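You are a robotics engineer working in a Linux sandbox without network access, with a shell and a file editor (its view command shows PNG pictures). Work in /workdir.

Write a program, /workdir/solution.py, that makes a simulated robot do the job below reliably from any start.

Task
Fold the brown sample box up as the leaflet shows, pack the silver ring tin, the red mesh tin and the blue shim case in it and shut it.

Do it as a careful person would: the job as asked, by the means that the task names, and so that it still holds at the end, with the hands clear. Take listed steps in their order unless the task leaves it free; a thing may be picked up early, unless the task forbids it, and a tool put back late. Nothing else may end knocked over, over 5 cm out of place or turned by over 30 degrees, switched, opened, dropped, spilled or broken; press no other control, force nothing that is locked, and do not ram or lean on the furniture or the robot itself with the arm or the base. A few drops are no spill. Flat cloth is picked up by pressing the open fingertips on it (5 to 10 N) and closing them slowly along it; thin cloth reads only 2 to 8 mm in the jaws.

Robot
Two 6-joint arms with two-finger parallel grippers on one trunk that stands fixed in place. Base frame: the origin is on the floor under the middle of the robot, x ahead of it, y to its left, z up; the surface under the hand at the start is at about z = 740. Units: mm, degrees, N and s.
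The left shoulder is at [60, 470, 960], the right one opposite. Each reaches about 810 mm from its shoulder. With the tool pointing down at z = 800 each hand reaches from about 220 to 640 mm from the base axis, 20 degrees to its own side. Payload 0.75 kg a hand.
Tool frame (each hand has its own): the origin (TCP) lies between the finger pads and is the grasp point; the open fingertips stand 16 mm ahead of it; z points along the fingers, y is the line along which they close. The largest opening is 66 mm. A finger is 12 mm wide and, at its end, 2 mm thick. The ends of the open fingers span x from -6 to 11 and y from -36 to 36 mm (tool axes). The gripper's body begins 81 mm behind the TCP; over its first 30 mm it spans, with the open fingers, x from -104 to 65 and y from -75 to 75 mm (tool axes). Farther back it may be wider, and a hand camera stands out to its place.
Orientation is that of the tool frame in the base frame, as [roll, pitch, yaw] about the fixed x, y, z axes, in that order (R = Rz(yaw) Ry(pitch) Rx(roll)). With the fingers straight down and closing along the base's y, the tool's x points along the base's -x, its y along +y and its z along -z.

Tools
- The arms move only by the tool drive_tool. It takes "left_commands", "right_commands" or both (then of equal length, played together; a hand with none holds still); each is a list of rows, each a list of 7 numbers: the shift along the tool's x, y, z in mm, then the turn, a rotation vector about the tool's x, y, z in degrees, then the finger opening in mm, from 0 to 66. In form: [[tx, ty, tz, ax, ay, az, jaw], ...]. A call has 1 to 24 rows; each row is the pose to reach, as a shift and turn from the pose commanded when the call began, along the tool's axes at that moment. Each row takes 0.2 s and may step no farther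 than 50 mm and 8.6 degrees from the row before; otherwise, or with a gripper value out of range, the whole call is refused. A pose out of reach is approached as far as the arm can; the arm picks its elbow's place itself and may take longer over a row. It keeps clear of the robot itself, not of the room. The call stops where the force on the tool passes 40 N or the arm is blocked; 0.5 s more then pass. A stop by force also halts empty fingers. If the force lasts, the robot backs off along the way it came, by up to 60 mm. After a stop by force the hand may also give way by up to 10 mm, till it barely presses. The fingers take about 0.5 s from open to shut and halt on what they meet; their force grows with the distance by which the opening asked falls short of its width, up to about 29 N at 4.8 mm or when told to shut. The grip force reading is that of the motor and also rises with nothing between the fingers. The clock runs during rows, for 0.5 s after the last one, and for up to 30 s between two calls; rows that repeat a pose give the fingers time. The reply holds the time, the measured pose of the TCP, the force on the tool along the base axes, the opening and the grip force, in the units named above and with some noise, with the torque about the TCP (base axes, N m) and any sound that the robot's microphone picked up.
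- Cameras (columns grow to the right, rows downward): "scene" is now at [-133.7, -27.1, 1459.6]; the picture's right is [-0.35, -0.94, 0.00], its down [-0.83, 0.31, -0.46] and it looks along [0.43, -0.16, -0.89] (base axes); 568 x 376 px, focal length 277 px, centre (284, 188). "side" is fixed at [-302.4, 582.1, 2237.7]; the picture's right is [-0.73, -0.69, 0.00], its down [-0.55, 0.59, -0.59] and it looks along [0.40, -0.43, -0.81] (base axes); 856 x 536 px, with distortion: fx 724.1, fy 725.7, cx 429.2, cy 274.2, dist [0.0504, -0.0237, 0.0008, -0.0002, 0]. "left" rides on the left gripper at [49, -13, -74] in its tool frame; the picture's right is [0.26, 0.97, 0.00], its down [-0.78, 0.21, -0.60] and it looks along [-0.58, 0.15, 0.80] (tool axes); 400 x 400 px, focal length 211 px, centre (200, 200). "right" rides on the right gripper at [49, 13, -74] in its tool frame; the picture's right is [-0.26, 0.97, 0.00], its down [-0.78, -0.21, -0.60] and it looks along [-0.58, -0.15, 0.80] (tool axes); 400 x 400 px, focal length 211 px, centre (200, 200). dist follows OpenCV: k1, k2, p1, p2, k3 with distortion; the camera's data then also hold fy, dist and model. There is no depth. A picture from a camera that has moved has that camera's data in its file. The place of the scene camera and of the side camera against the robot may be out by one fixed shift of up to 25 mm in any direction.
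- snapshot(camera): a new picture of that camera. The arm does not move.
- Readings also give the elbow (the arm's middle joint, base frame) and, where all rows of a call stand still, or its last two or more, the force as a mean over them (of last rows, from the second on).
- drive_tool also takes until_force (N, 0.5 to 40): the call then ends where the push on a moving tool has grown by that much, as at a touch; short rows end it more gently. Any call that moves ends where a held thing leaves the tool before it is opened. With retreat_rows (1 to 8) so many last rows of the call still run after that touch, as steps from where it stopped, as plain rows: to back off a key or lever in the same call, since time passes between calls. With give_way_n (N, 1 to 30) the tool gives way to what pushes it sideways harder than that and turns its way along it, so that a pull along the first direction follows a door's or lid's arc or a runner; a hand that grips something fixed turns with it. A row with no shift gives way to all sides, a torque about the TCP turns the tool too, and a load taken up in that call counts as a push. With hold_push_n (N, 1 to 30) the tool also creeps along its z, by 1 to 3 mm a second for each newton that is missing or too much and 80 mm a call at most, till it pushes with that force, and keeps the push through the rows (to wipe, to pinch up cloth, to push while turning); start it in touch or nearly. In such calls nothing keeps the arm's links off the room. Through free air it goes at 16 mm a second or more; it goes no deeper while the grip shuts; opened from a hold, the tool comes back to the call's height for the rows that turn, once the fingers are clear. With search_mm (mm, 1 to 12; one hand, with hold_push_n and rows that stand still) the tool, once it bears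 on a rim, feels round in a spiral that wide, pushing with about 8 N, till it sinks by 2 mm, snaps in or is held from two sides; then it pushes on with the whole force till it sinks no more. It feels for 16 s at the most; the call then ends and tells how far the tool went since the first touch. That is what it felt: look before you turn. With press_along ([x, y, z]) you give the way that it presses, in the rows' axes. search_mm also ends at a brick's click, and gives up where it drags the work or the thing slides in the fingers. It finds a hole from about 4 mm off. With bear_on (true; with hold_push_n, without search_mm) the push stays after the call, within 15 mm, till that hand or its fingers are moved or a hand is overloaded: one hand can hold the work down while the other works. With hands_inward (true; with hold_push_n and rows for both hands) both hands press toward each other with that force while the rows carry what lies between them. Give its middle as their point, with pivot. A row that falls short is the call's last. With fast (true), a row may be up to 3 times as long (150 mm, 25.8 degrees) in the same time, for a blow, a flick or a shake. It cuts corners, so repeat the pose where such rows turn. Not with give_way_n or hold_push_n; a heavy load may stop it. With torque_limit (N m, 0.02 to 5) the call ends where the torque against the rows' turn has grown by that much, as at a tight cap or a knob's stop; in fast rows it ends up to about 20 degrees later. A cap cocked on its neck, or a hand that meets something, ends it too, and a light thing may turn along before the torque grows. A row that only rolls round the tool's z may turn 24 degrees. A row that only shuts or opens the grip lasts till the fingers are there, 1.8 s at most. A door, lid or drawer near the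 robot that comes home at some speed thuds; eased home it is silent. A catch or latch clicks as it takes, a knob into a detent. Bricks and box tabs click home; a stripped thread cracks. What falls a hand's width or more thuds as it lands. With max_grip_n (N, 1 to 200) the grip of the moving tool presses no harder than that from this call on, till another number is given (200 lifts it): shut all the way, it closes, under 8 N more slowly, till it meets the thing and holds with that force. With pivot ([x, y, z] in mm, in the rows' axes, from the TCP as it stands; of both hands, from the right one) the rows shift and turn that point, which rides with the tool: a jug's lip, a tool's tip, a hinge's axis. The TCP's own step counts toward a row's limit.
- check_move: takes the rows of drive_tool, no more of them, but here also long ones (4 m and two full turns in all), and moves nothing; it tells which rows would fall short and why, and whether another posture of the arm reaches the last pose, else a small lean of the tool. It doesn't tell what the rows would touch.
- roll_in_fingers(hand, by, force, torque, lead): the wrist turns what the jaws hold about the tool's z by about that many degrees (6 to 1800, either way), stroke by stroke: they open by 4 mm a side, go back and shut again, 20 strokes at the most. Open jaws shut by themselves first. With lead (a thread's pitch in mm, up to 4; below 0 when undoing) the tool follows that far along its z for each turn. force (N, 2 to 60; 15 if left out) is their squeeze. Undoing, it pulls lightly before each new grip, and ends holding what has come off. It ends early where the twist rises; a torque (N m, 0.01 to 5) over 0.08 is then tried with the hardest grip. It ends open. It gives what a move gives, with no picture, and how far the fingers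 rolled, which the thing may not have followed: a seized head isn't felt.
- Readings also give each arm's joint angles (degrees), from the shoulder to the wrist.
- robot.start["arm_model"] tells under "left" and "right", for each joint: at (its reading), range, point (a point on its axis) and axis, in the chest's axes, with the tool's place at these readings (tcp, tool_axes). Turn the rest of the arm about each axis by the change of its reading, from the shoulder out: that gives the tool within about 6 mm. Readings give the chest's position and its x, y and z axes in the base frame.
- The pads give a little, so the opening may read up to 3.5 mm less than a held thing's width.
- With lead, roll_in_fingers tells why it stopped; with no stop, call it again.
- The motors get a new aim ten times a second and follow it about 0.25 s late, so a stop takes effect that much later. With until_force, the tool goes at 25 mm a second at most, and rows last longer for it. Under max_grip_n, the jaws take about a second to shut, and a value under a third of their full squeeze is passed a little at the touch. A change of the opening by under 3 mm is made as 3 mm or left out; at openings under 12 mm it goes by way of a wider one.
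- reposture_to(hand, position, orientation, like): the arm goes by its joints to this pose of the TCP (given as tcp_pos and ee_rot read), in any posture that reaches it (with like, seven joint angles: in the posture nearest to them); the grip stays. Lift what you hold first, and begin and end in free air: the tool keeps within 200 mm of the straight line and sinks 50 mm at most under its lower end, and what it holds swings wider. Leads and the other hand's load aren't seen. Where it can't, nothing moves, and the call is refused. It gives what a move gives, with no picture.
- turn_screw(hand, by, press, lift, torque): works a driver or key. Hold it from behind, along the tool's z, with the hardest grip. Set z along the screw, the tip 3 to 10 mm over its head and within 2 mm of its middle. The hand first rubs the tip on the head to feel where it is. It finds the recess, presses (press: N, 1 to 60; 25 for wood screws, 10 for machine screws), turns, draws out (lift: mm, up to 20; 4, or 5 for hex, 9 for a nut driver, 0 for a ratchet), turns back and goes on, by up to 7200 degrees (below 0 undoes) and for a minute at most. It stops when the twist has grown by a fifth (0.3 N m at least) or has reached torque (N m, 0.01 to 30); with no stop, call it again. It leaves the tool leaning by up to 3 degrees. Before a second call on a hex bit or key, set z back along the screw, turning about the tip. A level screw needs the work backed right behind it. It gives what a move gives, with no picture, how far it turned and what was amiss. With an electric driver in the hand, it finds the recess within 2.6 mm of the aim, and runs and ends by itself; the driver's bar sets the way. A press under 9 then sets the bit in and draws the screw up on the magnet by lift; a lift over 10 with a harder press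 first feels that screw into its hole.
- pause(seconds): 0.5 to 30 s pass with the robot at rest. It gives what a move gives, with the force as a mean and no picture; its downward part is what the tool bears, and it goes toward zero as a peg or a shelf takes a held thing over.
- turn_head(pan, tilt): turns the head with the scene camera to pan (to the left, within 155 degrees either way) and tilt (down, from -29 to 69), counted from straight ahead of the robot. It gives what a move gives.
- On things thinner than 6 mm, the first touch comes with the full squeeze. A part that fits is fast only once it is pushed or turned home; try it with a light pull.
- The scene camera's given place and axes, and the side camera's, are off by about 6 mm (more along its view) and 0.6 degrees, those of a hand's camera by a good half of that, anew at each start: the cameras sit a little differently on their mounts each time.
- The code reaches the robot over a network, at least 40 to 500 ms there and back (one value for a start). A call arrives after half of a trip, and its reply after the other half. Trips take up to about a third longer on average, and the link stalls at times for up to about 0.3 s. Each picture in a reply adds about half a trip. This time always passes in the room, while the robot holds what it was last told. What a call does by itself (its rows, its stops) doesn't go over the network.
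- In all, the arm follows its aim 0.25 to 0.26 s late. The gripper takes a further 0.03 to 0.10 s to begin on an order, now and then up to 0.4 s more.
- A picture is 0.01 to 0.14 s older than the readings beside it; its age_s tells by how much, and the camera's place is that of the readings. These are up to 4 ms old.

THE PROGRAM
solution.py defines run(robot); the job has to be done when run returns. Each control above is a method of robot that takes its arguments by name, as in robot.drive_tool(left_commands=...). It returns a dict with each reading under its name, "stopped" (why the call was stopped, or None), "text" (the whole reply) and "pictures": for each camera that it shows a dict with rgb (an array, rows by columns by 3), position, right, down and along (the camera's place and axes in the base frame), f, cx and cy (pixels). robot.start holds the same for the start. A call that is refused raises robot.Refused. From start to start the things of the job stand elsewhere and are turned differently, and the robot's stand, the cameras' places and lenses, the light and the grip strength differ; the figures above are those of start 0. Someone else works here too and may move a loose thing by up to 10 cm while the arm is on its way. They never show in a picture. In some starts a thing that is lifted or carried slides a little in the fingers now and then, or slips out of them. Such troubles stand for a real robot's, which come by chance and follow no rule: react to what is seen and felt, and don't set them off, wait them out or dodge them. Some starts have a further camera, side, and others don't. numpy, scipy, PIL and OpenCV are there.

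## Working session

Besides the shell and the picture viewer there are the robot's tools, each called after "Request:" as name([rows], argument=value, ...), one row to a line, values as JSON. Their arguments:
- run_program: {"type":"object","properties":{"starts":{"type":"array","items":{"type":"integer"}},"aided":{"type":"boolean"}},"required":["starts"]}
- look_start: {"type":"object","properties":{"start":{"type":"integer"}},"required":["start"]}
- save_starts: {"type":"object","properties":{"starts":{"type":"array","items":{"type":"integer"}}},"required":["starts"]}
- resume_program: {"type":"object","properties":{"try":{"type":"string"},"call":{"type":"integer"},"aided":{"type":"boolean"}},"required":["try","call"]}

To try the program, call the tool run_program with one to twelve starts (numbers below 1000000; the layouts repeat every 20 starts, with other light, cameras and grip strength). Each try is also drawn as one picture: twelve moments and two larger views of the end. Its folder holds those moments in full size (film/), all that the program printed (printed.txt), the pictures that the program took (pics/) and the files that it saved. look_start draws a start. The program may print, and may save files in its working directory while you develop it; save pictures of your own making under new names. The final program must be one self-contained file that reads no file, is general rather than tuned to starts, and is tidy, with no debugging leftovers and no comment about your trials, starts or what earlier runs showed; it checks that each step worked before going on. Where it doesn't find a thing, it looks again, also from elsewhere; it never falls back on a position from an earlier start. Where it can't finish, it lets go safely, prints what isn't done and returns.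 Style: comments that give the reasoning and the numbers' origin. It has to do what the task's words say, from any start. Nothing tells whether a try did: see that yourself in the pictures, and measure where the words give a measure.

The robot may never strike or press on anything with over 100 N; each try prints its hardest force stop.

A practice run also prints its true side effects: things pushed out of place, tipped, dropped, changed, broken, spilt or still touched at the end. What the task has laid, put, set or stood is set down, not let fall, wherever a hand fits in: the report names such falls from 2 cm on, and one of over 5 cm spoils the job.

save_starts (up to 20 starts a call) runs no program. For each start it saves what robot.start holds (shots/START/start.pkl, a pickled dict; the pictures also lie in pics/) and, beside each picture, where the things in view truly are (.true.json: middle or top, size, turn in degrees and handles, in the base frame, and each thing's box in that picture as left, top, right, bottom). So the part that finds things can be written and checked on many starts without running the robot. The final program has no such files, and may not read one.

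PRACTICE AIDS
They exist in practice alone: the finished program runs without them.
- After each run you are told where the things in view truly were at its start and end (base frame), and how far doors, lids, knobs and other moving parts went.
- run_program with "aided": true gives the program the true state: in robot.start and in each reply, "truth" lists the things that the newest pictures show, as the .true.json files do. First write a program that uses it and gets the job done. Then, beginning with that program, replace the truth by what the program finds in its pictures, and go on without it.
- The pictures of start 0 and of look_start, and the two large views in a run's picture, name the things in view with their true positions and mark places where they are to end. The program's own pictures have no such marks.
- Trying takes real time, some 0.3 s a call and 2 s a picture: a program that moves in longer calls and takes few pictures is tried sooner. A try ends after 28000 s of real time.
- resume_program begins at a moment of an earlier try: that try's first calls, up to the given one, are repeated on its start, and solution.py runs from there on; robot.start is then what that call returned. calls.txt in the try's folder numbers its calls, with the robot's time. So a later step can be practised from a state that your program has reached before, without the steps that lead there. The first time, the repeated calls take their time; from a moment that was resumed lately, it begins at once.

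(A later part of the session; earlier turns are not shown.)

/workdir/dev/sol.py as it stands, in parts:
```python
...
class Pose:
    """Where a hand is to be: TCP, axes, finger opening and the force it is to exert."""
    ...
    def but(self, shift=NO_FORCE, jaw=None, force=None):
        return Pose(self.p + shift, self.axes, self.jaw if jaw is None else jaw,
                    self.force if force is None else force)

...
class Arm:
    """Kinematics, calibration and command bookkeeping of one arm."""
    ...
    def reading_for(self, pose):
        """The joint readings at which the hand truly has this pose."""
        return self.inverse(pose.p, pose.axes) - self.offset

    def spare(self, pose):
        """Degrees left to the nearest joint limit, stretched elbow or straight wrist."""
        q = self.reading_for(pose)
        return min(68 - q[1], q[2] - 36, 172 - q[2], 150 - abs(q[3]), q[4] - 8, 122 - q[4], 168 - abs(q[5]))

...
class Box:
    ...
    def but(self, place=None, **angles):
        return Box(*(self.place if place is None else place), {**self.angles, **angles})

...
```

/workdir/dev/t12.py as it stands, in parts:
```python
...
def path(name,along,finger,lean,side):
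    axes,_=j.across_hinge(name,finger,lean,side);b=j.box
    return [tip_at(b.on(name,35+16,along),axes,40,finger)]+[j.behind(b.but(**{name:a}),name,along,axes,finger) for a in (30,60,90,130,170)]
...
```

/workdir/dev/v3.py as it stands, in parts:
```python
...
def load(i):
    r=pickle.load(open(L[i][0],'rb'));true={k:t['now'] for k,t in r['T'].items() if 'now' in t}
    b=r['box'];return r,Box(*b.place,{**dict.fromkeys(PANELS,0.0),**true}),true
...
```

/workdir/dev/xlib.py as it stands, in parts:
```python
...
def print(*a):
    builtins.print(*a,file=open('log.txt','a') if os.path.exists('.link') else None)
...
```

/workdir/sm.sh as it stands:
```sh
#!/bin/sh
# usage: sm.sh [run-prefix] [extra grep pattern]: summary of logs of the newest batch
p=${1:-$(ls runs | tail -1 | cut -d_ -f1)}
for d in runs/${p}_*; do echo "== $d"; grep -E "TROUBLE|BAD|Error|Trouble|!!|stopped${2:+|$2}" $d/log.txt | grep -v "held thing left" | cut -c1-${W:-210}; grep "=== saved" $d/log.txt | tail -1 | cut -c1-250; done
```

View /workdir/runs/058_start0/film.png

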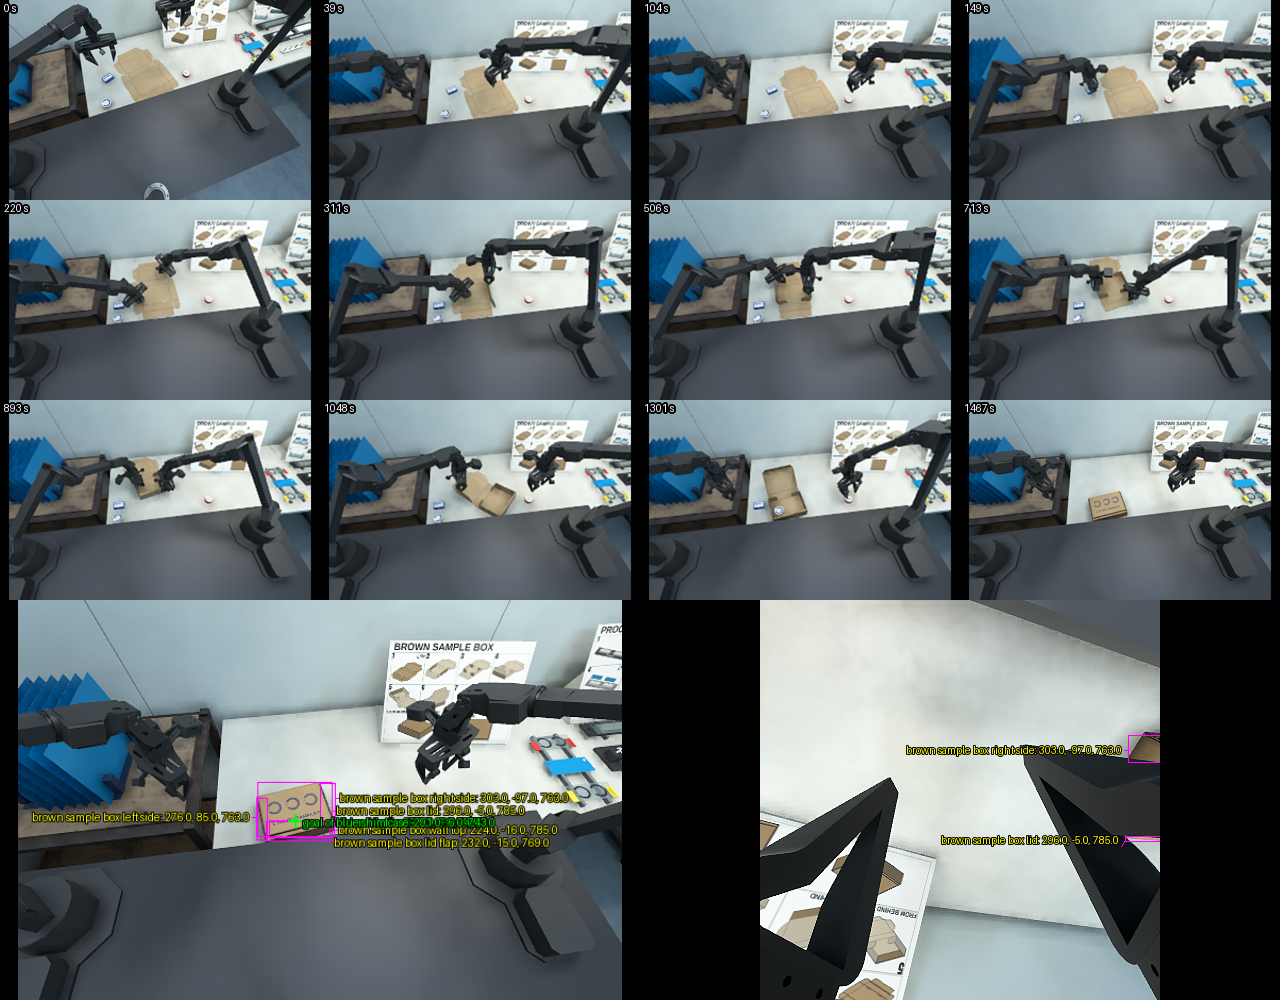

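Request:
run_program(starts=[1,2,3,4,5,6], aided=true)

```text
start 1: the program ran to its end; ended at 1634 s after 501 calls; force stops 0; side effects: none; picture: runs/059_start1/film.png
truly, at the start (base frame, mm): brown sample box middle [294.0, -82.0, 741.0], turned -84.0 degrees; silver ring tin middle [272.0, 80.0, 749.0], turned -120.0 degrees; brown sample box inside top [296.0, -82.0, 743.0], turned -84.0 degrees; red mesh tin middle [373.0, -280.0, 749.0], turned -94.0 degrees; blue shim case middle [397.0, 102.0, 749.0], turned -68.0 degrees; brown sample box right side middle [305.0, -195.0, 741.0], turned to 0.0 degrees (shut 90.0, open 0.0); brown sample box right back ear middle [395.0, -186.0, 741.0], turned to 0.0 degrees (shut 90.0, open 0.0); brown sample box left back ear middle [373.0, 39.0, 741.0], turned to 0.0 degrees (shut 90.0, open 0.0); brown sample box left side middle [283.0, 30.0, 741.0], turned to 0.0 degrees (shut 90.0, open 0.0); brown sample box left lid wing middle [462.0, 38.0, 741.0], turned to 0.0 degrees (shut 90.0, open 0.0); brown sample box right lid wing middle [483.0, -167.0, 741.0], turned to 0.0 degrees (shut 90.0, open 0.0); brown sample box right front ear middle [213.0, -204.0, 741.0], turned to -0.0 degrees (shut 90.0, open 0.0); brown sample box back wall middle [385.0, -73.0, 741.0], turned to -0.0 degrees (shut 90.0, open 0.0); brown sample box left front ear middle [191.0, 21.0, 741.0], turned to -0.0 degrees (shut 90.0, open 0.0); brown sample box lid middle [470.0, -65.0, 741.0], turned to -0.0 degrees (shut 90.0, open 0.0); brown sample box front wall middle [204.0, -91.0, 741.0], turned to -0.0 degrees (shut 90.0, open 0.0)
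truly, at the end (base frame, mm): brown sample box middle [291.0, -12.0, 741.0], turned -80.0 degrees; silver ring tin middle [268.0, 34.0, 752.0], turned -90.0 degrees; brown sample box inside top [293.0, -12.0, 743.0], turned -80.0 degrees; red mesh tin middle [283.0, -67.0, 752.0], turned -125.0 degrees; blue shim case middle [321.0, -12.0, 752.0], turned -80.0 degrees; brown sample box left lid wing middle [281.0, 72.0, 771.0], turned to 96.4 degrees (shut 90.0, open 0.0); brown sample box left side middle [276.0, 78.0, 763.0], turned to 89.4 degrees (shut 90.0, open 0.0); brown sample box left back ear middle [345.0, 65.0, 763.0], turned to 89.3 degrees (shut 90.0, open 0.0); brown sample box left front ear middle [215.0, 40.0, 763.0], turned to 89.5 degrees (shut 90.0, open 0.0); brown sample box right side middle [306.0, -103.0, 763.0], turned to 89.4 degrees (shut 90.0, open 0.0); brown sample box lid middle [298.0, -11.0, 787.0], turned to 90.9 degrees (shut 90.0, open 0.0); brown sample box right lid wing middle [309.0, -95.0, 771.0], turned to 97.9 degrees (shut 90.0, open 0.0); brown sample box right front ear middle [237.0, -87.0, 763.0], turned to 89.5 degrees (shut 90.0, open 0.0); brown sample box back wall middle [360.0, -1.0, 763.0], turned to 86.9 degrees (shut 90.0, open 0.0); brown sample box wall top middle [226.0, -23.0, 785.0], turned to 89.3 degrees (shut 90.0, open 0.0); brown sample box lid flap middle [234.0, -22.0, 772.0], turned to 88.1 degrees (shut 90.0, open 0.0)
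truly, parts that move: brown sample box right side turns from 90 (shut) to 0 (open) degrees: 0 at the start, 0 to 147 on the way, 89.4 at the end; brown sample box right back ear turns from 90 (shut) to 0 (open) degrees: 0 at the start, -29.7 to 145.2 on the way, 89.3 at the end; brown sample box left back ear turns from 90 (shut) to 0 (open) degrees: 0 at the start, -30.6 to 139.8 on the way, 89.3 at the end; brown sample box left side turns from 90 (shut) to 0 (open) degrees: 0 at the start, 0 to 147.2 on the way, 89.4 at the end; brown sample box left lid wing turns from 90 (shut) to 0 (open) degrees: 0 at the start, 0 to 161.4 on the way, 96.4 at the end; brown sample box right lid wing turns from 90 (shut) to 0 (open) degrees: 0 at the start, 0 to 163.5 on the way, 97.9 at the end; brown sample box right front ear turns from 90 (shut) to 0 (open) degrees: -0 at the start, -29.8 to 138.7 on the way, 89.5 at the end; brown sample box back wall turns from 90 (shut) to 0 (open) degrees: -0 at the start, -0.6 to 90.6 on the way, 86.9 at the end
fold_front: a pose is out of the right arm's reach

start 2: the program ran to its end; ended at 1490 s after 506 calls; force stops 0; side effects: none; picture: runs/059_start2/film.png
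truly, at the start (base frame, mm): brown sample box middle [340.0, -176.0, 741.0], turned -87.0 degrees; silver ring tin middle [226.0, 64.0, 749.0], turned -67.0 degrees; brown sample box inside top [342.0, -176.0, 743.0], turned -87.0 degrees; red mesh tin middle [407.0, -389.0, 749.0], turned -113.0 degrees; blue shim case middle [373.0, 60.0, 749.0], turned -58.0 degrees; brown sample box right side middle [346.0, -289.0, 741.0], turned to 0.0 degrees (shut 90.0, open 0.0); brown sample box right back ear middle [436.0, -284.0, 741.0], turned to 0.0 degrees (shut 90.0, open 0.0); sample box leaflet middle [598.0, -496.0, 873.0], turned -79.0 degrees; brown sample box right front ear middle [253.0, -293.0, 741.0], turned to -0.0 degrees (shut 90.0, open 0.0); brown sample box left side middle [335.0, -63.0, 741.0], turned to 0.0 degrees (shut 90.0, open 0.0); brown sample box left front ear middle [242.0, -67.0, 741.0], turned to -0.0 degrees (shut 90.0, open 0.0); brown sample box right lid wing middle [524.0, -270.0, 741.0], turned to 0.0 degrees (shut 90.0, open 0.0); brown sample box left back ear middle [425.0, -59.0, 741.0], turned to 0.0 degrees (shut 90.0, open 0.0); brown sample box back wall middle [431.0, -171.0, 741.0], turned to -0.0 degrees (shut 90.0, open 0.0); brown sample box front wall middle [250.0, -180.0, 741.0], turned to -0.0 degrees (shut 90.0, open 0.0); brown sample box lid middle [516.0, -167.0, 741.0], turned to -0.0 degrees (shut 90.0, open 0.0)
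truly, at the end (base frame, mm): brown sample box middle [289.0, -9.0, 741.0], turned -79.0 degrees; silver ring tin middle [267.0, 37.0, 752.0], turned -112.0 degrees; brown sample box inside top [290.0, -8.0, 743.0], turned -79.0 degrees; red mesh tin middle [282.0, -63.0, 752.0], turned 158.0 degrees; blue shim case middle [319.0, -8.0, 752.0], turned -79.0 degrees; brown sample box left lid wing middle [276.0, 76.0, 770.0], turned to 95.5 degrees (shut 90.0, open 0.0); brown sample box left side middle [271.0, 81.0, 763.0], turned to 89.4 degrees (shut 90.0, open 0.0); brown sample box left back ear middle [341.0, 70.0, 763.0], turned to 89.3 degrees (shut 90.0, open 0.0); brown sample box left front ear middle [212.0, 42.0, 763.0], turned to 89.5 degrees (shut 90.0, open 0.0); brown sample box lid middle [296.0, -7.0, 786.0], turned to 91.6 degrees (shut 90.0, open 0.0); brown sample box right side middle [306.0, -99.0, 763.0], turned to 89.4 degrees (shut 90.0, open 0.0); brown sample box right lid wing middle [309.0, -90.0, 770.0], turned to 103.0 degrees (shut 90.0, open 0.0); brown sample box back wall middle [358.0, 5.0, 763.0], turned to 87.0 degrees (shut 90.0, open 0.0); brown sample box right front ear middle [236.0, -85.0, 763.0], turned to 89.5 degrees (shut 90.0, open 0.0); brown sample box wall top middle [224.0, -21.0, 785.0], turned to 88.7 degrees (shut 90.0, open 0.0); brown sample box lid flap middle [232.0, -20.0, 770.0], turned to 87.6 degrees (shut 90.0, open 0.0)
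truly, parts that move: brown sample box right side turns from 90 (shut) to 0 (open) degrees: 0 at the start, 0 to 146.7 on the way, 89.4 at the end; brown sample box right back ear turns from 90 (shut) to 0 (open) degrees: 0 at the start, -28.5 to 140.1 on the way, 89.3 at the end; brown sample box right front ear turns from 90 (shut) to 0 (open) degrees: -0 at the start, -28.6 to 139.3 on the way, 89.5 at the end; brown sample box left side turns from 90 (shut) to 0 (open) degrees: 0 at the start, 0 to 148.6 on the way, 89.4 at the end; brown sample box left front ear turns from 90 (shut) to 0 (open) degrees: -0 at the start, -36.8 to 142.2 on the way, 89.5 at the end; brown sample box right lid wing turns from 90 (shut) to 0 (open) degrees: 0 at the start, 0 to 172 on the way, 103 at the end; brown sample box left back ear turns from 90 (shut) to 0 (open) degrees: 0 at the start, -36.8 to 140.2 on the way, 89.3 at the end; brown sample box back wall turns from 90 (shut) to 0 (open) degrees: -0 at the start, -0.7 to 90.6 on the way, 87 at the end

start 3: the program ran to its end; ended at 1623 s after 582 calls; force stops 0; side effects: none; picture: runs/059_start3/film.png
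truly, at the start (base frame, mm): brown sample box middle [311.0, -135.0, 741.0], turned -91.0 degrees; silver ring tin middle [241.0, 65.0, 749.0], turned -72.0 degrees; brown sample box inside top [313.0, -135.0, 743.0], turned -91.0 degrees; red mesh tin middle [337.0, -388.0, 749.0], turned -90.0 degrees; blue shim case middle [520.0, 38.0, 749.0], turned -89.0 degrees; brown sample box left side middle [312.0, -22.0, 741.0], turned to 0.0 degrees (shut 90.0, open 0.0); brown sample box left front ear middle [219.0, -21.0, 741.0], turned to -0.0 degrees (shut 90.0, open 0.0); brown sample box left back ear middle [402.0, -23.0, 741.0], turned to 0.0 degrees (shut 90.0, open 0.0); brown sample box front wall middle [220.0, -134.0, 741.0], turned to -0.0 degrees (shut 90.0, open 0.0); brown sample box wall top middle [195.0, -134.0, 741.0], turned to -0.0 degrees (shut 90.0, open 0.0); brown sample box back wall middle [402.0, -136.0, 741.0], turned to -0.0 degrees (shut 90.0, open 0.0); brown sample box inner wall middle [171.0, -133.0, 741.0], turned to -0.0 degrees (shut 90.0, open 0.0); brown sample box left lid wing middle [491.0, -34.0, 741.0], turned to 0.0 degrees (shut 90.0, open 0.0); brown sample box lid middle [487.0, -137.0, 741.0], turned to -0.0 degrees (shut 90.0, open 0.0); sample box leaflet middle [547.0, -507.0, 873.0], turned -81.0 degrees; brown sample box right side middle [310.0, -248.0, 741.0], turned to 0.0 degrees (shut 90.0, open 0.0)
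truly, at the end (base frame, mm): brown sample box middle [287.0, 54.0, 741.0], turned -52.0 degrees; silver ring tin middle [249.0, 82.0, 752.0], turned -74.0 degrees; brown sample box inside top [289.0, 55.0, 743.0], turned -52.0 degrees; red mesh tin middle [304.0, 0.0, 752.0], turned -90.0 degrees; blue shim case middle [314.0, 65.0, 752.0], turned -54.0 degrees; brown sample box left lid wing middle [298.0, 173.0, 839.0], turned to 89.8 degrees (shut 90.0, open 0.0); brown sample box lid flap middle [350.0, 103.0, 903.0], turned to 81.1 degrees (shut 90.0, open 0.0); brown sample box lid middle [364.0, 114.0, 837.0], turned to 44.5 degrees (shut 90.0, open 0.0); brown sample box left back ear middle [299.0, 148.0, 763.0], turned to 85.8 degrees (shut 90.0, open 0.0); brown sample box left side middle [231.0, 126.0, 763.0], turned to 89.4 degrees (shut 90.0, open 0.0); brown sample box back wall middle [353.0, 106.0, 757.0], turned to 46.5 degrees (shut 90.0, open 0.0); brown sample box right lid wing middle [404.0, 36.0, 839.0], turned to 94.0 degrees (shut 90.0, open 0.0); brown sample box left front ear middle [196.0, 64.0, 763.0], turned to 89.5 degrees (shut 90.0, open 0.0); brown sample box right back ear middle [381.0, 42.0, 762.0], turned to 87.9 degrees (shut 90.0, open 0.0); brown sample box wall top middle [235.0, 13.0, 785.0], turned to 87.9 degrees (shut 90.0, open 0.0); brown sample box inner wall middle [238.0, 15.0, 764.0], turned to 91.1 degrees (shut 90.0, open 0.0)
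truly, parts that move: brown sample box left side turns from 90 (shut) to 0 (open) degrees: 0 at the start, 0 to 145.8 on the way, 89.4 at the end; brown sample box left front ear turns from 90 (shut) to 0 (open) degrees: -0 at the start, -27.4 to 142.1 on the way, 89.5 at the end; brown sample box left back ear turns from 90 (shut) to 0 (open) degrees: 0 at the start, -27.4 to 140.8 on the way, 85.8 at the end; brown sample box front wall turns from 90 (shut) to 0 (open) degrees: -0 at the start, -0.1 to 90.9 on the way, 89.3 at the end; brown sample box wall top turns from 90 (shut) to 0 (open) degrees: -0 at the start, -0 to 97.4 on the way, 87.9 at the end; brown sample box back wall turns from 90 (shut) to 0 (open) degrees: -0 at the start, -0.6 to 90.6 on the way, 46.5 at the end; brown sample box inner wall turns from 90 (shut) to 0 (open) degrees: -0 at the start, -0 to 107.2 on the way, 91.1 at the end; brown sample box left lid wing turns from 90 (shut) to 0 (open) degrees: 0 at the start, 0 to 155 on the way, 89.8 at the end
fold_wing: the left wing does not stay up
shut: the lid does not stay shut
shut: the box is not to be seen

start 4: the program ran to its end; ended at 9 s after 5 calls; force stops 0; side effects: none; picture: runs/059_start4/film.png
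truly, at the start (base frame, mm): brown sample box middle [360.0, -149.0, 741.0], turned -99.0 degrees; silver ring tin middle [274.0, 40.0, 749.0], turned -68.0 degrees; brown sample box inside top [362.0, -149.0, 743.0], turned -99.0 degrees; red mesh tin middle [314.0, -387.0, 749.0], turned -88.0 degrees; blue shim case middle [359.0, 65.0, 749.0], turned -75.0 degrees; brown sample box left side middle [378.0, -37.0, 741.0], turned to 0.0 degrees (shut 90.0, open 0.0); brown sample box left front ear middle [286.0, -23.0, 741.0], turned to -0.0 degrees (shut 90.0, open 0.0); brown sample box left back ear middle [467.0, -52.0, 741.0], turned to 0.0 degrees (shut 90.0, open 0.0); brown sample box front wall middle [271.0, -135.0, 741.0], turned to -0.0 degrees (shut 90.0, open 0.0); brown sample box wall top middle [246.0, -131.0, 741.0], turned to -0.0 degrees (shut 90.0, open 0.0); brown sample box inner wall middle [222.0, -127.0, 741.0], turned to 0.0 degrees (shut 90.0, open 0.0); brown sample box back wall middle [450.0, -163.0, 741.0], turned to -0.0 degrees (shut 90.0, open 0.0); brown sample box right side middle [343.0, -261.0, 741.0], turned to 0.0 degrees (shut 90.0, open 0.0); brown sample box left lid wing middle [553.0, -75.0, 741.0], turned to 0.0 degrees (shut 90.0, open 0.0); brown sample box right back ear middle [432.0, -275.0, 741.0], turned to 0.0 degrees (shut 90.0, open 0.0); brown sample box right front ear middle [251.0, -246.0, 741.0], turned to -0.0 degrees (shut 90.0, open 0.0)
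truly, at the end (base frame, mm): brown sample box middle [360.0, -149.0, 741.0], turned -99.0 degrees; silver ring tin middle [274.0, 40.0, 749.0], turned -68.0 degrees; brown sample box inside top [362.0, -149.0, 743.0], turned -99.0 degrees; red mesh tin middle [314.0, -387.0, 749.0], turned -88.0 degrees; blue shim case middle [359.0, 65.0, 749.0], turned -75.0 degrees; brown sample box right front ear middle [251.0, -246.0, 741.0], turned to -0.0 degrees (shut 90.0, open 0.0); brown sample box right side middle [343.0, -261.0, 741.0], turned to 0.0 degrees (shut 90.0, open 0.0); brown sample box right back ear middle [432.0, -275.0, 741.0], turned to 0.0 degrees (shut 90.0, open 0.0); brown sample box front wall middle [271.0, -135.0, 741.0], turned to -0.0 degrees (shut 90.0, open 0.0); brown sample box wall top middle [246.0, -131.0, 741.0], turned to -0.0 degrees (shut 90.0, open 0.0); brown sample box left side middle [378.0, -37.0, 741.0], turned to 0.0 degrees (shut 90.0, open 0.0); brown sample box inner wall middle [222.0, -127.0, 741.0], turned to 0.0 degrees (shut 90.0, open 0.0); brown sample box left front ear middle [286.0, -23.0, 741.0], turned to -0.0 degrees (shut 90.0, open 0.0); brown sample box left back ear middle [467.0, -52.0, 741.0], turned to 0.0 degrees (shut 90.0, open 0.0); brown sample box back wall middle [450.0, -163.0, 741.0], turned to -0.0 degrees (shut 90.0, open 0.0); brown sample box right lid wing middle [521.0, -279.0, 741.0], turned to 0.0 degrees (shut 90.0, open 0.0)
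truly, parts that move: brown sample box left side turns from 90 (shut) to 0 (open) degrees: 0 at the start, 0 to 0 on the way, 0 at the end; brown sample box left front ear turns from 90 (shut) to 0 (open) degrees: -0 at the start, -0 to -0 on the way, -0 at the end; brown sample box left back ear turns from 90 (shut) to 0 (open) degrees: 0 at the start, 0 to 0 on the way, 0 at the end; brown sample box front wall turns from 90 (shut) to 0 (open) degrees: -0 at the start, -0 to -0 on the way, -0 at the end; brown sample box wall top turns from 90 (shut) to 0 (open) degrees: -0 at the start, -0 to -0 on the way, -0 at the end; brown sample box inner wall turns from 90 (shut) to 0 (open) degrees: 0 at the start, 0 to 0 on the way, 0 at the end; brown sample box back wall turns from 90 (shut) to 0 (open) degrees: -0 at the start, -0 to -0 on the way, -0 at the end; brown sample box right side turns from 90 (shut) to 0 (open) degrees: 0 at the start, 0 to 0 on the way, 0 at the end
calibrate: a pose is out of the left arm's reach
calibrate: a pose is out of the left arm's reach

start 5: the program ran to its end; ended at 1444 s after 512 calls; force stops 0; side effects: none; picture: runs/059_start5/film.png
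truly, at the start (base frame, mm): brown sample box middle [337.0, -161.0, 741.0], turned -86.0 degrees; silver ring tin middle [308.0, 46.0, 749.0], turned -91.0 degrees; brown sample box inside top [339.0, -161.0, 743.0], turned -86.0 degrees; red mesh tin middle [252.0, -348.0, 749.0], turned -74.0 degrees; blue shim case middle [405.0, 63.0, 749.0], turned -54.0 degrees; brown sample box right side middle [345.0, -274.0, 741.0], turned to 0.0 degrees (shut 90.0, open 0.0); brown sample box right front ear middle [252.0, -280.0, 741.0], turned to -0.0 degrees (shut 90.0, open 0.0); brown sample box right back ear middle [435.0, -268.0, 741.0], turned to 0.0 degrees (shut 90.0, open 0.0); brown sample box left side middle [330.0, -48.0, 741.0], turned to 0.0 degrees (shut 90.0, open 0.0); brown sample box left front ear middle [238.0, -54.0, 741.0], turned to -0.0 degrees (shut 90.0, open 0.0); brown sample box front wall middle [247.0, -167.0, 741.0], turned to -0.0 degrees (shut 90.0, open 0.0); sample box leaflet middle [538.0, -501.0, 873.0], turned -107.0 degrees; brown sample box wall top middle [222.0, -168.0, 741.0], turned to -0.0 degrees (shut 90.0, open 0.0); brown sample box left back ear middle [420.0, -42.0, 741.0], turned to 0.0 degrees (shut 90.0, open 0.0); brown sample box inner wall middle [198.0, -170.0, 741.0], turned to 0.0 degrees (shut 90.0, open 0.0); brown sample box back wall middle [428.0, -155.0, 741.0], turned to -0.0 degrees (shut 90.0, open 0.0)
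truly, at the end (base frame, mm): brown sample box middle [294.0, -12.0, 741.0], turned -80.0 degrees; silver ring tin middle [272.0, 35.0, 752.0], turned -61.0 degrees; brown sample box inside top [295.0, -12.0, 743.0], turned -80.0 degrees; red mesh tin middle [287.0, -66.0, 752.0], turned -42.0 degrees; blue shim case middle [324.0, -13.0, 752.0], turned -79.0 degrees; brown sample box left lid wing middle [283.0, 73.0, 769.0], turned to 95.1 degrees (shut 90.0, open 0.0); brown sample box left side middle [278.0, 78.0, 763.0], turned to 89.4 degrees (shut 90.0, open 0.0); brown sample box left back ear middle [347.0, 66.0, 763.0], turned to 89.3 degrees (shut 90.0, open 0.0); brown sample box left front ear middle [218.0, 40.0, 763.0], turned to 89.5 degrees (shut 90.0, open 0.0); brown sample box lid middle [301.0, -11.0, 785.0], turned to 92.4 degrees (shut 90.0, open 0.0); brown sample box right side middle [309.0, -102.0, 763.0], turned to 89.4 degrees (shut 90.0, open 0.0); brown sample box right lid wing middle [312.0, -94.0, 769.0], turned to 103.0 degrees (shut 90.0, open 0.0); brown sample box right front ear middle [240.0, -87.0, 763.0], turned to 89.5 degrees (shut 90.0, open 0.0); brown sample box back wall middle [363.0, 0.0, 763.0], turned to 87.0 degrees (shut 90.0, open 0.0); brown sample box wall top middle [229.0, -24.0, 785.0], turned to 86.4 degrees (shut 90.0, open 0.0); brown sample box lid flap middle [237.0, -22.0, 769.0], turned to 87.0 degrees (shut 90.0, open 0.0)
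truly, parts that move: brown sample box right side turns from 90 (shut) to 0 (open) degrees: 0 at the start, 0 to 146.6 on the way, 89.4 at the end; brown sample box right front ear turns from 90 (shut) to 0 (open) degrees: -0 at the start, -28.1 to 141.7 on the way, 89.5 at the end; brown sample box right back ear turns from 90 (shut) to 0 (open) degrees: 0 at the start, -28 to 140.7 on the way, 89.3 at the end; brown sample box left side turns from 90 (shut) to 0 (open) degrees: 0 at the start, 0 to 144.9 on the way, 89.4 at the end; brown sample box left front ear turns from 90 (shut) to 0 (open) degrees: -0 at the start, -24.9 to 140.4 on the way, 89.5 at the end; brown sample box front wall turns from 90 (shut) to 0 (open) degrees: -0 at the start, -0.1 to 90.5 on the way, 89.3 at the end; brown sample box wall top turns from 90 (shut) to 0 (open) degrees: -0 at the start, -0.1 to 97.7 on the way, 86.4 at the end; brown sample box left back ear turns from 90 (shut) to 0 (open) degrees: 0 at the start, -24.8 to 140.7 on the way, 89.3 at the end

start 6: the program ran to its end; ended at 1420 s after 513 calls; force stops 0; side effects: none; picture: runs/059_start6/film.png
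truly, at the start (base frame, mm): brown sample box middle [398.0, -152.0, 741.0], turned -55.0 degrees; silver ring tin middle [312.0, 103.0, 749.0], turned -67.0 degrees; brown sample box inside top [399.0, -151.0, 743.0], turned -55.0 degrees; red mesh tin middle [282.0, -371.0, 749.0], turned -97.0 degrees; blue shim case middle [445.0, 102.0, 749.0], turned -91.0 degrees; brown sample box right front ear middle [386.0, -297.0, 741.0], turned to -0.0 degrees (shut 90.0, open 0.0); brown sample box right side middle [462.0, -244.0, 741.0], turned to 0.0 degrees (shut 90.0, open 0.0); sample box leaflet middle [548.0, -525.0, 873.0], turned -87.0 degrees; brown sample box front wall middle [323.0, -204.0, 741.0], turned to -0.0 degrees (shut 90.0, open 0.0); brown sample box wall top middle [303.0, -218.0, 741.0], turned to -0.0 degrees (shut 90.0, open 0.0); brown sample box inner wall middle [283.0, -232.0, 741.0], turned to 0.0 degrees (shut 90.0, open 0.0); brown sample box right back ear middle [536.0, -192.0, 741.0], turned to 0.0 degrees (shut 90.0, open 0.0); brown sample box left side middle [333.0, -59.0, 741.0], turned to 0.0 degrees (shut 90.0, open 0.0); brown sample box left back ear middle [407.0, -7.0, 741.0], turned to 0.0 degrees (shut 90.0, open 0.0); brown sample box back wall middle [472.0, -100.0, 741.0], turned to -0.0 degrees (shut 90.0, open 0.0); brown sample box left front ear middle [257.0, -112.0, 741.0], turned to -0.0 degrees (shut 90.0, open 0.0)
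truly, at the end (base frame, mm): brown sample box middle [288.0, -3.0, 741.0], turned -79.0 degrees; silver ring tin middle [267.0, 42.0, 752.0], turned -21.0 degrees; brown sample box inside top [290.0, -3.0, 743.0], turned -79.0 degrees; red mesh tin middle [279.0, -60.0, 752.0], turned -66.0 degrees; blue shim case middle [319.0, -4.0, 752.0], turned -79.0 degrees; brown sample box left lid wing middle [275.0, 81.0, 771.0], turned to 96.4 degrees (shut 90.0, open 0.0); brown sample box left side middle [270.0, 87.0, 763.0], turned to 89.4 degrees (shut 90.0, open 0.0); brown sample box left back ear middle [340.0, 76.0, 763.0], turned to 89.3 degrees (shut 90.0, open 0.0); brown sample box left front ear middle [211.0, 48.0, 763.0], turned to 89.5 degrees (shut 90.0, open 0.0); brown sample box lid middle [295.0, -2.0, 787.0], turned to 90.8 degrees (shut 90.0, open 0.0); brown sample box back wall middle [357.0, 11.0, 763.0], turned to 86.9 degrees (shut 90.0, open 0.0); brown sample box right side middle [306.0, -93.0, 763.0], turned to 89.6 degrees (shut 90.0, open 0.0); brown sample box right lid wing middle [308.0, -86.0, 771.0], turned to 95.8 degrees (shut 90.0, open 0.0); brown sample box wall top middle [223.0, -16.0, 785.0], turned to 87.4 degrees (shut 90.0, open 0.0); brown sample box lid flap middle [231.0, -14.0, 773.0], turned to 88.2 degrees (shut 90.0, open 0.0); brown sample box right front ear middle [236.0, -79.0, 763.0], turned to 89.5 degrees (shut 90.0, open 0.0)
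truly, parts that move: brown sample box right front ear turns from 90 (shut) to 0 (open) degrees: -0 at the start, -28.2 to 140.3 on the way, 89.5 at the end; brown sample box right side turns from 90 (shut) to 0 (open) degrees: 0 at the start, 0 to 146.6 on the way, 89.6 at the end; brown sample box front wall turns from 90 (shut) to 0 (open) degrees: -0 at the start, -0 to 90.7 on the way, 89.3 at the end; brown sample box wall top turns from 90 (shut) to 0 (open) degrees: -0 at the start, -0.1 to 97.9 on the way, 87.4 at the end; brown sample box inner wall turns from 90 (shut) to 0 (open) degrees: 0 at the start, 0 to 107.8 on the way, 91.6 at the end; brown sample box right back ear turns from 90 (shut) to 0 (open) degrees: 0 at the start, -28.1 to 145.8 on the way, 89.3 at the end; brown sample box left side turns from 90 (shut) to 0 (open) degrees: 0 at the start, 0 to 146.8 on the way, 89.4 at the end; brown sample box left back ear turns from 90 (shut) to 0 (open) degrees: 0 at the start, -28.8 to 140.4 on the way, 89.3 at the end
fold_front: the front wall's top did not take a crease
```

```bash
cd /workdir && ./sm.sh "" "after"
```

```text
== runs/059_start1
[66] after silver ring tin [ -0.5   1.  -90. ] 0.91
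[81] after red mesh tin [-3.5 -1.   0. ] 1.0
[96] after blue shim case [-1.5  0.5  1. ] 0.85
[178] gauge {'right side': (86, 78, 76.5), 'right front ear': (84, 91, 82.3)} BAD
[252] gauge {'front': (1, 15, 1.0), 'top': (24, 6, 18.1)} BAD
[252] TROUBLE fold_front a pose is out of the right arm's reach T[445, -45, 741] 14 t0 inner=3 lbe=83 lfe=83 ls=87 rbe=86 rfe=82 rs=88 top=18
[300]   !! drive_tool ['heard: click, click']
[424] after silver ring tin [ -2.    1.5 -10.3] 0.99
[444] after red mesh tin [ -2.   -2.  -10.4] 0.72
[463] after blue shim case [-2.   2.5  0.1] 0.75
[501] === saved s17 call 501 t 1633.6 T[291, -12, 741] 10 t0 back=87 flap=88 front=89? inner=90? lbe=89 lfe=90 ls=89 lw=96 lid=91 rbe=89? rfe=90 rs=89 rw=98 top=89
== runs/059_start2
[62] after silver ring tin [  0.    0.5 -90. ] 0.88
[76] after blue shim case [-1.   1.5  0. ] 0.82
[245] gauge {'front': (0, 0, -0.0), 'top': (24, 28, 13.9)} BAD
[256] gauge {'front': (25, 35, 23.8), 'top': (54, 43, 49.6)} BAD
[264] gauge {'front': (52, 50, 51.5), 'top': (43, 56, 48.5)} BAD
[279]   !! drive_tool ['heard: click, click']
[415] after silver ring tin [ -0.5   0.5 -11.2] 0.84
[448] after red mesh tin [ -2.   -1.5 -11.2] 0.87
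[468] after blue shim case [-1.5  0.  -0.5] 0.78
[506] === saved s17 call 506 t 1489.7 T[289, -9, 741] 11 t0 back=87 flap=88 front=89? inner=90? lbe=89 lfe=90 ls=89 lw=96 lid=92 rbe=89? rfe=90 rs=89 rw=103 top=89
== runs/059_start3
[65] after silver ring tin [  1.  -1. -90.] 0.85
[88] after blue shim case [-2.   1.5  0. ] 0.92
[152] gauge {'left side': (86, 94, 76.6), 'left front ear': (84, 83, 84.1)} BAD
[241] gauge {'front': (0, 0, -0.0), 'top': (24, 30, 10.7)} BAD
[252] gauge {'front': (25, 0, 21.0), 'top': (54, 78, 40.7)} BAD
[260] gauge {'front': (52, 52, 51.7), 'top': (78, 48, 35.7)} BAD
[273]   !! drive_tool ['heard: click, click']
[299]   !! drive_tool ["left hand out of reach, approached as far as the arm can: row 22 (row 22: the arm would meet the robot's body; short by 12.0 mm and 4.0 degrees)"]
[320] gauge {'back': (20, 22, 20.3), 'left wing': (93, 9, 1.3)} BAD
[352] TROUBLE fold_wing the left wing does not stay up T[314, -174, 741] 50 t0 back=21 front=89 inner=87 lbe=83 lfe=90? ls=90 lw=33 lid=2 rbe=87? rfe=90 rs=90? top=92
[383] gauge {'back': (22, 22, 20.4), 'flap': (68, 48, 57.2)} BAD
[458] after silver ring tin [  0.    0.  -11.6] 0.83
[477] after red mesh tin [ -1.5   0.  -11.7] 0.88
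[497] after blue shim case [-1.5  3.   0.5] 0.82
[536] gauge {'back': (88, 80, 55.1), 'lid': (90, 38, 59.3)} BAD
[536] TROUBLE shut the lid does not stay shut T[292, -8, 741] 10 t0 back=55 flap=81 front=89 inner=90 lbe=87 lfe=90 ls=89 lw=90 lid=59 rbe=87? rfe=90? rs=90? rw=92 top=89
[542] gauge {'back': (80, 72, 52.7)} BAD
[579] TROUBLE shut the box is not to be seen T[287, 54, 741] 38 t0 back=46? flap=81 front=89 inner=91 lbe=86? lfe=90 ls=89 lw=90 lid=44 rbe=88? rfe=90 rs=92 rw=94 top=88
    raise Trouble("the box is not to be seen")
sol.Trouble: the box is not to be seen
[557] === saved backstop call 557 t 1573.1 T[283, 41, 741] 32 t0 back=47 flap=81 front=89 inner=91 lbe=86? lfe=90 ls=89? lw=90? lid=53 rbe=122 rfe=90 rs=90 rw=101 top=88
== runs/059_start4
[1] TROUBLE calibrate a pose is out of the left arm's reach T[360, -149, 741] -9 t0 
[4] TROUBLE calibrate a pose is out of the left arm's reach T[360, -149, 741] -9 t0 
    raise Trouble(f"a pose is out of the {arm.name} arm's reach")
sol.Trouble: a pose is out of the left arm's reach
== runs/059_start5
[65] after silver ring tin [  0.    1.5 -90. ] 0.85
[81] after blue shim case [-1.   0.5  0. ] 0.9
[254] gauge {'front': (0, 13, 0.4), 'top': (24, 7, 18.1)} BAD
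[290]   !! drive_tool ['heard: click, click']
[434] after silver ring tin [ -1.    1.  -11.2] 0.82
[454] after red mesh tin [ -1.  -1. -11.] 0.87
[474] after blue shim case [-2.   0.  -0.5] 0.84
[512] === saved s17 call 512 t 1444.4 T[294, -12, 741] 10 t0 back=87 flap=87 front=89? inner=93? lbe=89 lfe=90 ls=89 lw=95 lid=92 rbe=89? rfe=90 rs=89 rw=103 top=86
== runs/059_start6
[68] after silver ring tin [  2.  -2. -90.] 0.89
[84] after blue shim case [ 0. -1.  1.] 0.93
[178] gauge {'left side': (86, 94, 77.3), 'left front ear': (84, 85, 84.2)} BAD
[266] gauge {'front': (0, 0, 0.4), 'top': (24, 24, 17.4)} BAD
[277] gauge {'front': (25, 35, 22.2), 'top': (54, 36, 55.6)} BAD
[277] TROUBLE fold_front the front wall's top did not take a crease T[448, -43, 741] 17 t0 front=22 lbe=83 lfe=84 ls=87 rbe=86 rfe=83 rs=86 top=56
[312]   !! drive_tool ['heard: click, click']
[436] after silver ring tin [  0.    0.  -10.9] 0.9
[456] after red mesh tin [ -3.   -4.  -10.9] 0.84
[475] after blue shim case [-1.5  0.  -0.3] 0.88
[513] === saved s17 call 513 t 1420.1 T[288, -3, 741] 11 t0 back=87 flap=88 front=89? inner=92? lbe=89 lfe=90 ls=89 lw=96 lid=91 rbe=89? rfe=90 rs=90 rw=96 top=87
```

```bash
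cd /workdir
python3 - <<'EOF'
import sys;sys.path.insert(0,'dev')
from util import *
for k in range(20):
    s=pickle.load(open(f'shots/{k}/start.pkl','rb'));o=[]
    for n in('left','right'):
        a=Arm(n);ax=Rotation.from_euler('xyz',s[n+'_ee_rot'],degrees=True).as_matrix();p=Pose(s[n+'_tcp_pos'],ax)
        o.append(f"{p.p.round()} sp {a.spare(p):.0f} {a.spare(p.but(10*Z)):.0f} q{a.reading_for(p).round()}")
    if k in(0,4,7,9,13,17): print(k,*o)
    elif min(float(x.split('sp')[1].split()[0]) for x in o)<5: print(k,*o)
EOF
sed -n '/###### 9/,/###### 10/p;/###### 17/,/TROUBLE/p' runs/059_start3/log.txt | sed -E "s/ (lfe|rfe|ls|rs|front|inner|top|lbe|rbe)=[-0-9?]*//g" | cut -c1-200; grep -E "^ *(298|299|300)\b" runs/059_start3/calls.txt | cut -c1-300
```

```text
0 [350.  38. 966.] sp 18 16 q[-56.  36.  54.  -0.  91. -56.] [ 378. -293. 1034.] sp 36 34 q[29.  2. 93. -0. 86. 29.]
4 [ 352.    7. 1007.] sp -16 -25 q[-58.  50.  20.  -0. 111. -57.] [ 343. -341. 1071.] sp 30 28 q[25. -9. 98.  0. 92. 24.]
5 [ 289.   16. 1057.] sp -1 -6 q[-63.  37.  35.  -0. 110. -63.] [ 324. -330. 1033.] sp 37 35 q[ 28. -11. 107.  -0.  85.  28.]
7 [352.   3. 964.] sp -0 -4 q[-58.  46.  36.  -0.  99. -58.] [ 366. -353. 1028.] sp 38 36 q[ 21.  -5. 102.   0.  84.  21.]
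9 [ 287.   37. 1063.] sp 10 6 q[-62.  30.  46.  -0. 105. -62.] [ 344. -288. 1051.] sp 33 31 q[33. -3. 96.  0. 89. 33.]
10 [ 288.   16. 1061.] sp -2 -8 q[-63.  37.  34.   0. 110. -63.] [ 355. -404. 1008.] sp 42 40 q[ 13.  -9. 110.   0.  80.  13.]
11 [ 289.   -0. 1036.] sp -4 -9 q[-64.  41.  32.   0. 108. -64.] [ 338. -298. 1056.] sp 33 31 q[32. -6. 97. -0. 89. 32.]
12 [ 351.   40. 1025.] sp 4 0 q[-56.  38.  40.   0. 104. -56.] [ 331. -303. 1041.] sp 36 34 q[ 32.  -7. 102.   0.  86.  31.]
13 [ 346.   71. 1035.] sp 17 14 q[-54.  29.  53.  -0. 100. -54.] [ 404. -271. 1010.] sp 38 36 q[30.  8. 89. -0. 84. 30.]
15 [353.   9. 983.] sp -2 -6 q[-58.  45.  34.   0. 102. -57.] [ 382. -322. 1025.] sp 38 36 q[25.  0. 97. -0. 84. 25.]
16 [ 288.   12. 1040.] sp 4 -0 q[-63.  36.  40.   0. 105. -63.] [ 406. -327. 1036.] sp 35 33 q[22.  4. 90.  0. 87. 22.]
17 [346.  68. 983.] sp 27 25 q[-55.  29.  63.  -0.  89. -54.] [ 378. -390. 1052.] sp 33 31 q[14. -5. 98.  0. 89. 14.]
18 [352.  14. 999.] sp -5 -10 q[-57.  45.  31.  -0. 105. -57.] [ 339. -244. 1025.] sp 37 36 q[39.  1. 96. -0. 85. 39.]
[279] ###### 9 the back wall's crease
[281] locate [ 5.1 -3.7  0.5] [451.6 -42.8  16. ] 0.98 160 T[451, -43, 742] 15 t0
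[286] dragged r tip [-217.1 -144.5   27.4] err [-2.  -1.  -0.6] F [ 2.8  2.2 -4.6] jaw 8.7 T[313, -179, 744] 50 t0
[289] locate [-2.3 -1.1  0.1] [ 312.7 -181.1   50.1] 0.99 137 T[313, -179, 742] 50 t0
[292] choose fork_for_lid 8.85 [-1, 42]
[292] fork (-1, 42)
[293] tilted r tip [-73.6 -14.2  27.1] err [-3.   0.8 -1.3] F [ 6.5  0.1 -4.1] jaw 8.7 T[309, -183, 754] 50 t9
[296] under l tip [189.   87.4  24. ] err [-5.5  1.6 -0. ] F [1.3 6.6 4.2] jaw 66.1 T[309, -183, 755] 50 t9
[297] lowered l tip [189.5  86.9  24.1] err [-4.9  1.   0.1] F [0.7 8.  4.5] jaw 66.1 T[311, -183, 742] 49 t0 lid=2
[298] raised l tip [ 23.7 115.6 111.7] err [-4.2  0.8 -0.8] F [6.3 5.8 0.7] jaw 66.1 T[310, -181, 744] 50 t2 back=88 lw=3 lid=9
[299]   !! drive_tool ["left hand out of reach, approached as far as the arm can: row 22 (row 22: the arm would meet the robot's body; short by 12.0 mm and 4.0 degrees)"]
[299] laid back l tip [191.6 111.4  24.4] err [-5.1  3.7 17. ] F [-0.9  0.8  1.4] jaw 14.8 T[310, -179, 742] 50 t0 back=88? lw=7 lid=2
[300] released l tip [192.2 130.   45.4] err [-3.3  4.8 16.5] F [-1.4 -6.5 -4.1] jaw 49.8 T[310, -179, 742] 50 t0 back=88? lid=2
[304] locate [-3.1  0.8  0.6] [ 309.6 -180.3   50.6] 0.97 179 T[310, -179, 741] 50 t0 back=19 lid=2
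[304] gauge {'back': (12, 20, 19.2)} 
[304] locate [-0. -0.  0.] [ 309.6 -180.3   50.6] 0.97 179 T[310, -179, 741] 50 t0 back=19 lid=2
[304] === saved s09 call 304 t 883.9 T[310, -179, 741] 50 t0 back=19 lid=2
[304] ###### 10 the left wing
[497] ###### 17 shutting the lid
[499] locate [ 0.2 -1.   0.5] [298.3  -6.2  11.9] 0.96 122 T[299, -4, 741] 11 t0 back=46 flap=81 lw=90 lid=5 rw=92
[499] gauge {'back': (49, 49, 45.6)} 
[499] locate [-0. -0.  0.] [298.2  -6.2  11.9] 0.96 122 T[299, -4, 741] 11 t0 back=46 flap=81 lw=90 lid=5 rw=92
[503] ridge 20 1
[503] travel shut 1 25
[505] over l tip [  1.    0.7 164.5] err [-3.   0.7 -0.7] F [ 1.5 -1.3  2.4] jaw 60.4 T[300, -4, 742] 11 t0 back=46? flap=81 lw=90 lid=22 rw=92
[506] nested l tip [ 17.3  -0.4 155.8] err [-6.5 -0.4 -2. ] F [  4.7 -10.3   1.4] jaw 22.8 T[300, -3, 741] 11 t0 back=46? flap=91 lw=90 lid=22 rw=92
[509] alone l tip [ 17.8   0.5 155.3] err [-6.   0.5 -2.5] F [ 3.7 -5.5  0.2] jaw 22.0 T[299, -3, 741] 11 t0 back=91 flap=96 lw=90 lid=22 rw=92
[510] lower l tip [-43.7   1.8  87.6] err [-1.9  1.8 -1.8] F [-0.1 -1.2  4.7] jaw 25.5 T[300, -3, 741] 11 t0 back=91? flap=89 lw=90 lid=66 rw=92
[510] backstop (35, 15)
[514] backstop r tip [77.9 -0.6 32.5] err [ 0.4 -0.6 -0.5] F [11.5  5.9 -3.9] jaw 0.0 T[299, -3, 741] 11 t0 back=91 flap=88 lw=90 lid=67 rw=92?
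[514] === saved backstop call 514 t 1474.3 T[299, -3, 741] 11 t0 back=91 flap=88 lw=90 lid=67 rw=92?
[515] tuck l tip [-26.    3.2  79.6] err [ 4.2  3.2 -0.6] F [-3.9 -1.3  5.2] jaw 44.5 T[294, -4, 741] 10 t0 back=90 flap=125 lw=90 lid=64 rw=92
[515] tuck r tip [72.7 -1.9 32.7] err [-3.8 -1.9 -0.3] F [ 8.9  1.8 -3.2] jaw 0.0 T[294, -4, 741] 10 t0 back=90 flap=125 lw=90 lid=64 rw=92
[519] homed l tip [-23.2   2.9  78.6] err [ 7.1  2.9 -1.6] F [-3.1  4.8  3.6] jaw 44.5 T[294, -4, 741] 10 t0 back=87 flap=127 lw=90 lid=66 rw=92
[519] homed r tip [73.9  2.6 36.3] err [-2.6  2.6  3.3] F [ 3.1 -0.9 -0.9] jaw 0.0 T[294, -4, 741] 10 t0 back=87 flap=127 lw=90 lid=66 rw=92
[520] tuck l tip [-26.9   2.9  62.6] err [9.3 2.9 3. ] F [-4.2 -1.6  8.8] jaw 44.8 T[294, -4, 741] 10 t0 back=87 flap=129 lw=90 lid=76 rw=92?
[520] tuck r tip [74.3  2.8 36.4] err [-2.2  2.8  3.4] F [-0.2 -2.7 -1.4] jaw 0.0 T[294, -4, 741] 10 t0 back=87 flap=129 lw=90 lid=76 rw=92?
[524] homed l tip [-28.    2.7  58.4] err [ 8.2  2.7 -1.2] F [0.2 2.8 6.2] jaw 46.0 T[294, -4, 741] 10 t0 back=86 flap=128 lw=90 lid=80 rw=92?
[524] homed r tip [74.7  2.9 36.1] err [-1.8  2.9  3.1] F [-5.7 -5.1  2.3] jaw 0.0 T[294, -4, 741] 10 t0 back=86 flap=128 lw=90 lid=80 rw=92?
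[525] pressed l tip [-46.    4.2  46.7] err [ 4.   4.2 -0.5] F [ 0.9  0.9 11.6] jaw 61.6 T[292, -7, 741] 10 t0 back=90 flap=88 lw=90 lid=92 rw=92?
[528] off l tip [-48.    0.3 106. ] err [ 2.   0.3 -1.2] F [ 0.8  0.2 -3.7] jaw 61.9 T[292, -8, 741] 10 t0 back=82 flap=81 lw=90 lid=65 rw=92
[532] locate [-7.  -2.7 -1.1] [291.2  -8.9  10.9] 0.46 81 T[292, -8, 741] 10 t0 back=56 flap=81 lw=90 lid=59 rw=92
[534] locate [ 3.9  3.  -0.7] [302.2  -3.2  11.2] 0.79 175 T[292, -8, 741] 10 t0 back=53 flap=81 lw=90 lid=56 rw=92
[536] locate [ 6.2 -3.3 -0.3] [308.3  -6.5  10.9] 0.66 165 T[292, -8, 741] 10 t0 back=55 flap=81 lw=90 lid=59 rw=92
[536] gauge {'back': (88, 80, 55.1), 'lid': (90, 38, 59.3)} BAD
[536] locate [-0.3 -0.3  0.1] [308.   -6.7  11. ] 0.71 114 T[292, -8, 741] 10 t0 back=55 flap=81 lw=90 lid=59 rw=92
[536] TROUBLE shut the lid does not stay shut T[292, -8, 741] 10 t0 back=55 flap=81 lw=90 lid=59 rw=92
298 864.0 s drive_tool
299 869.8 s drive_tool
300 871.4 s drive_tool
```

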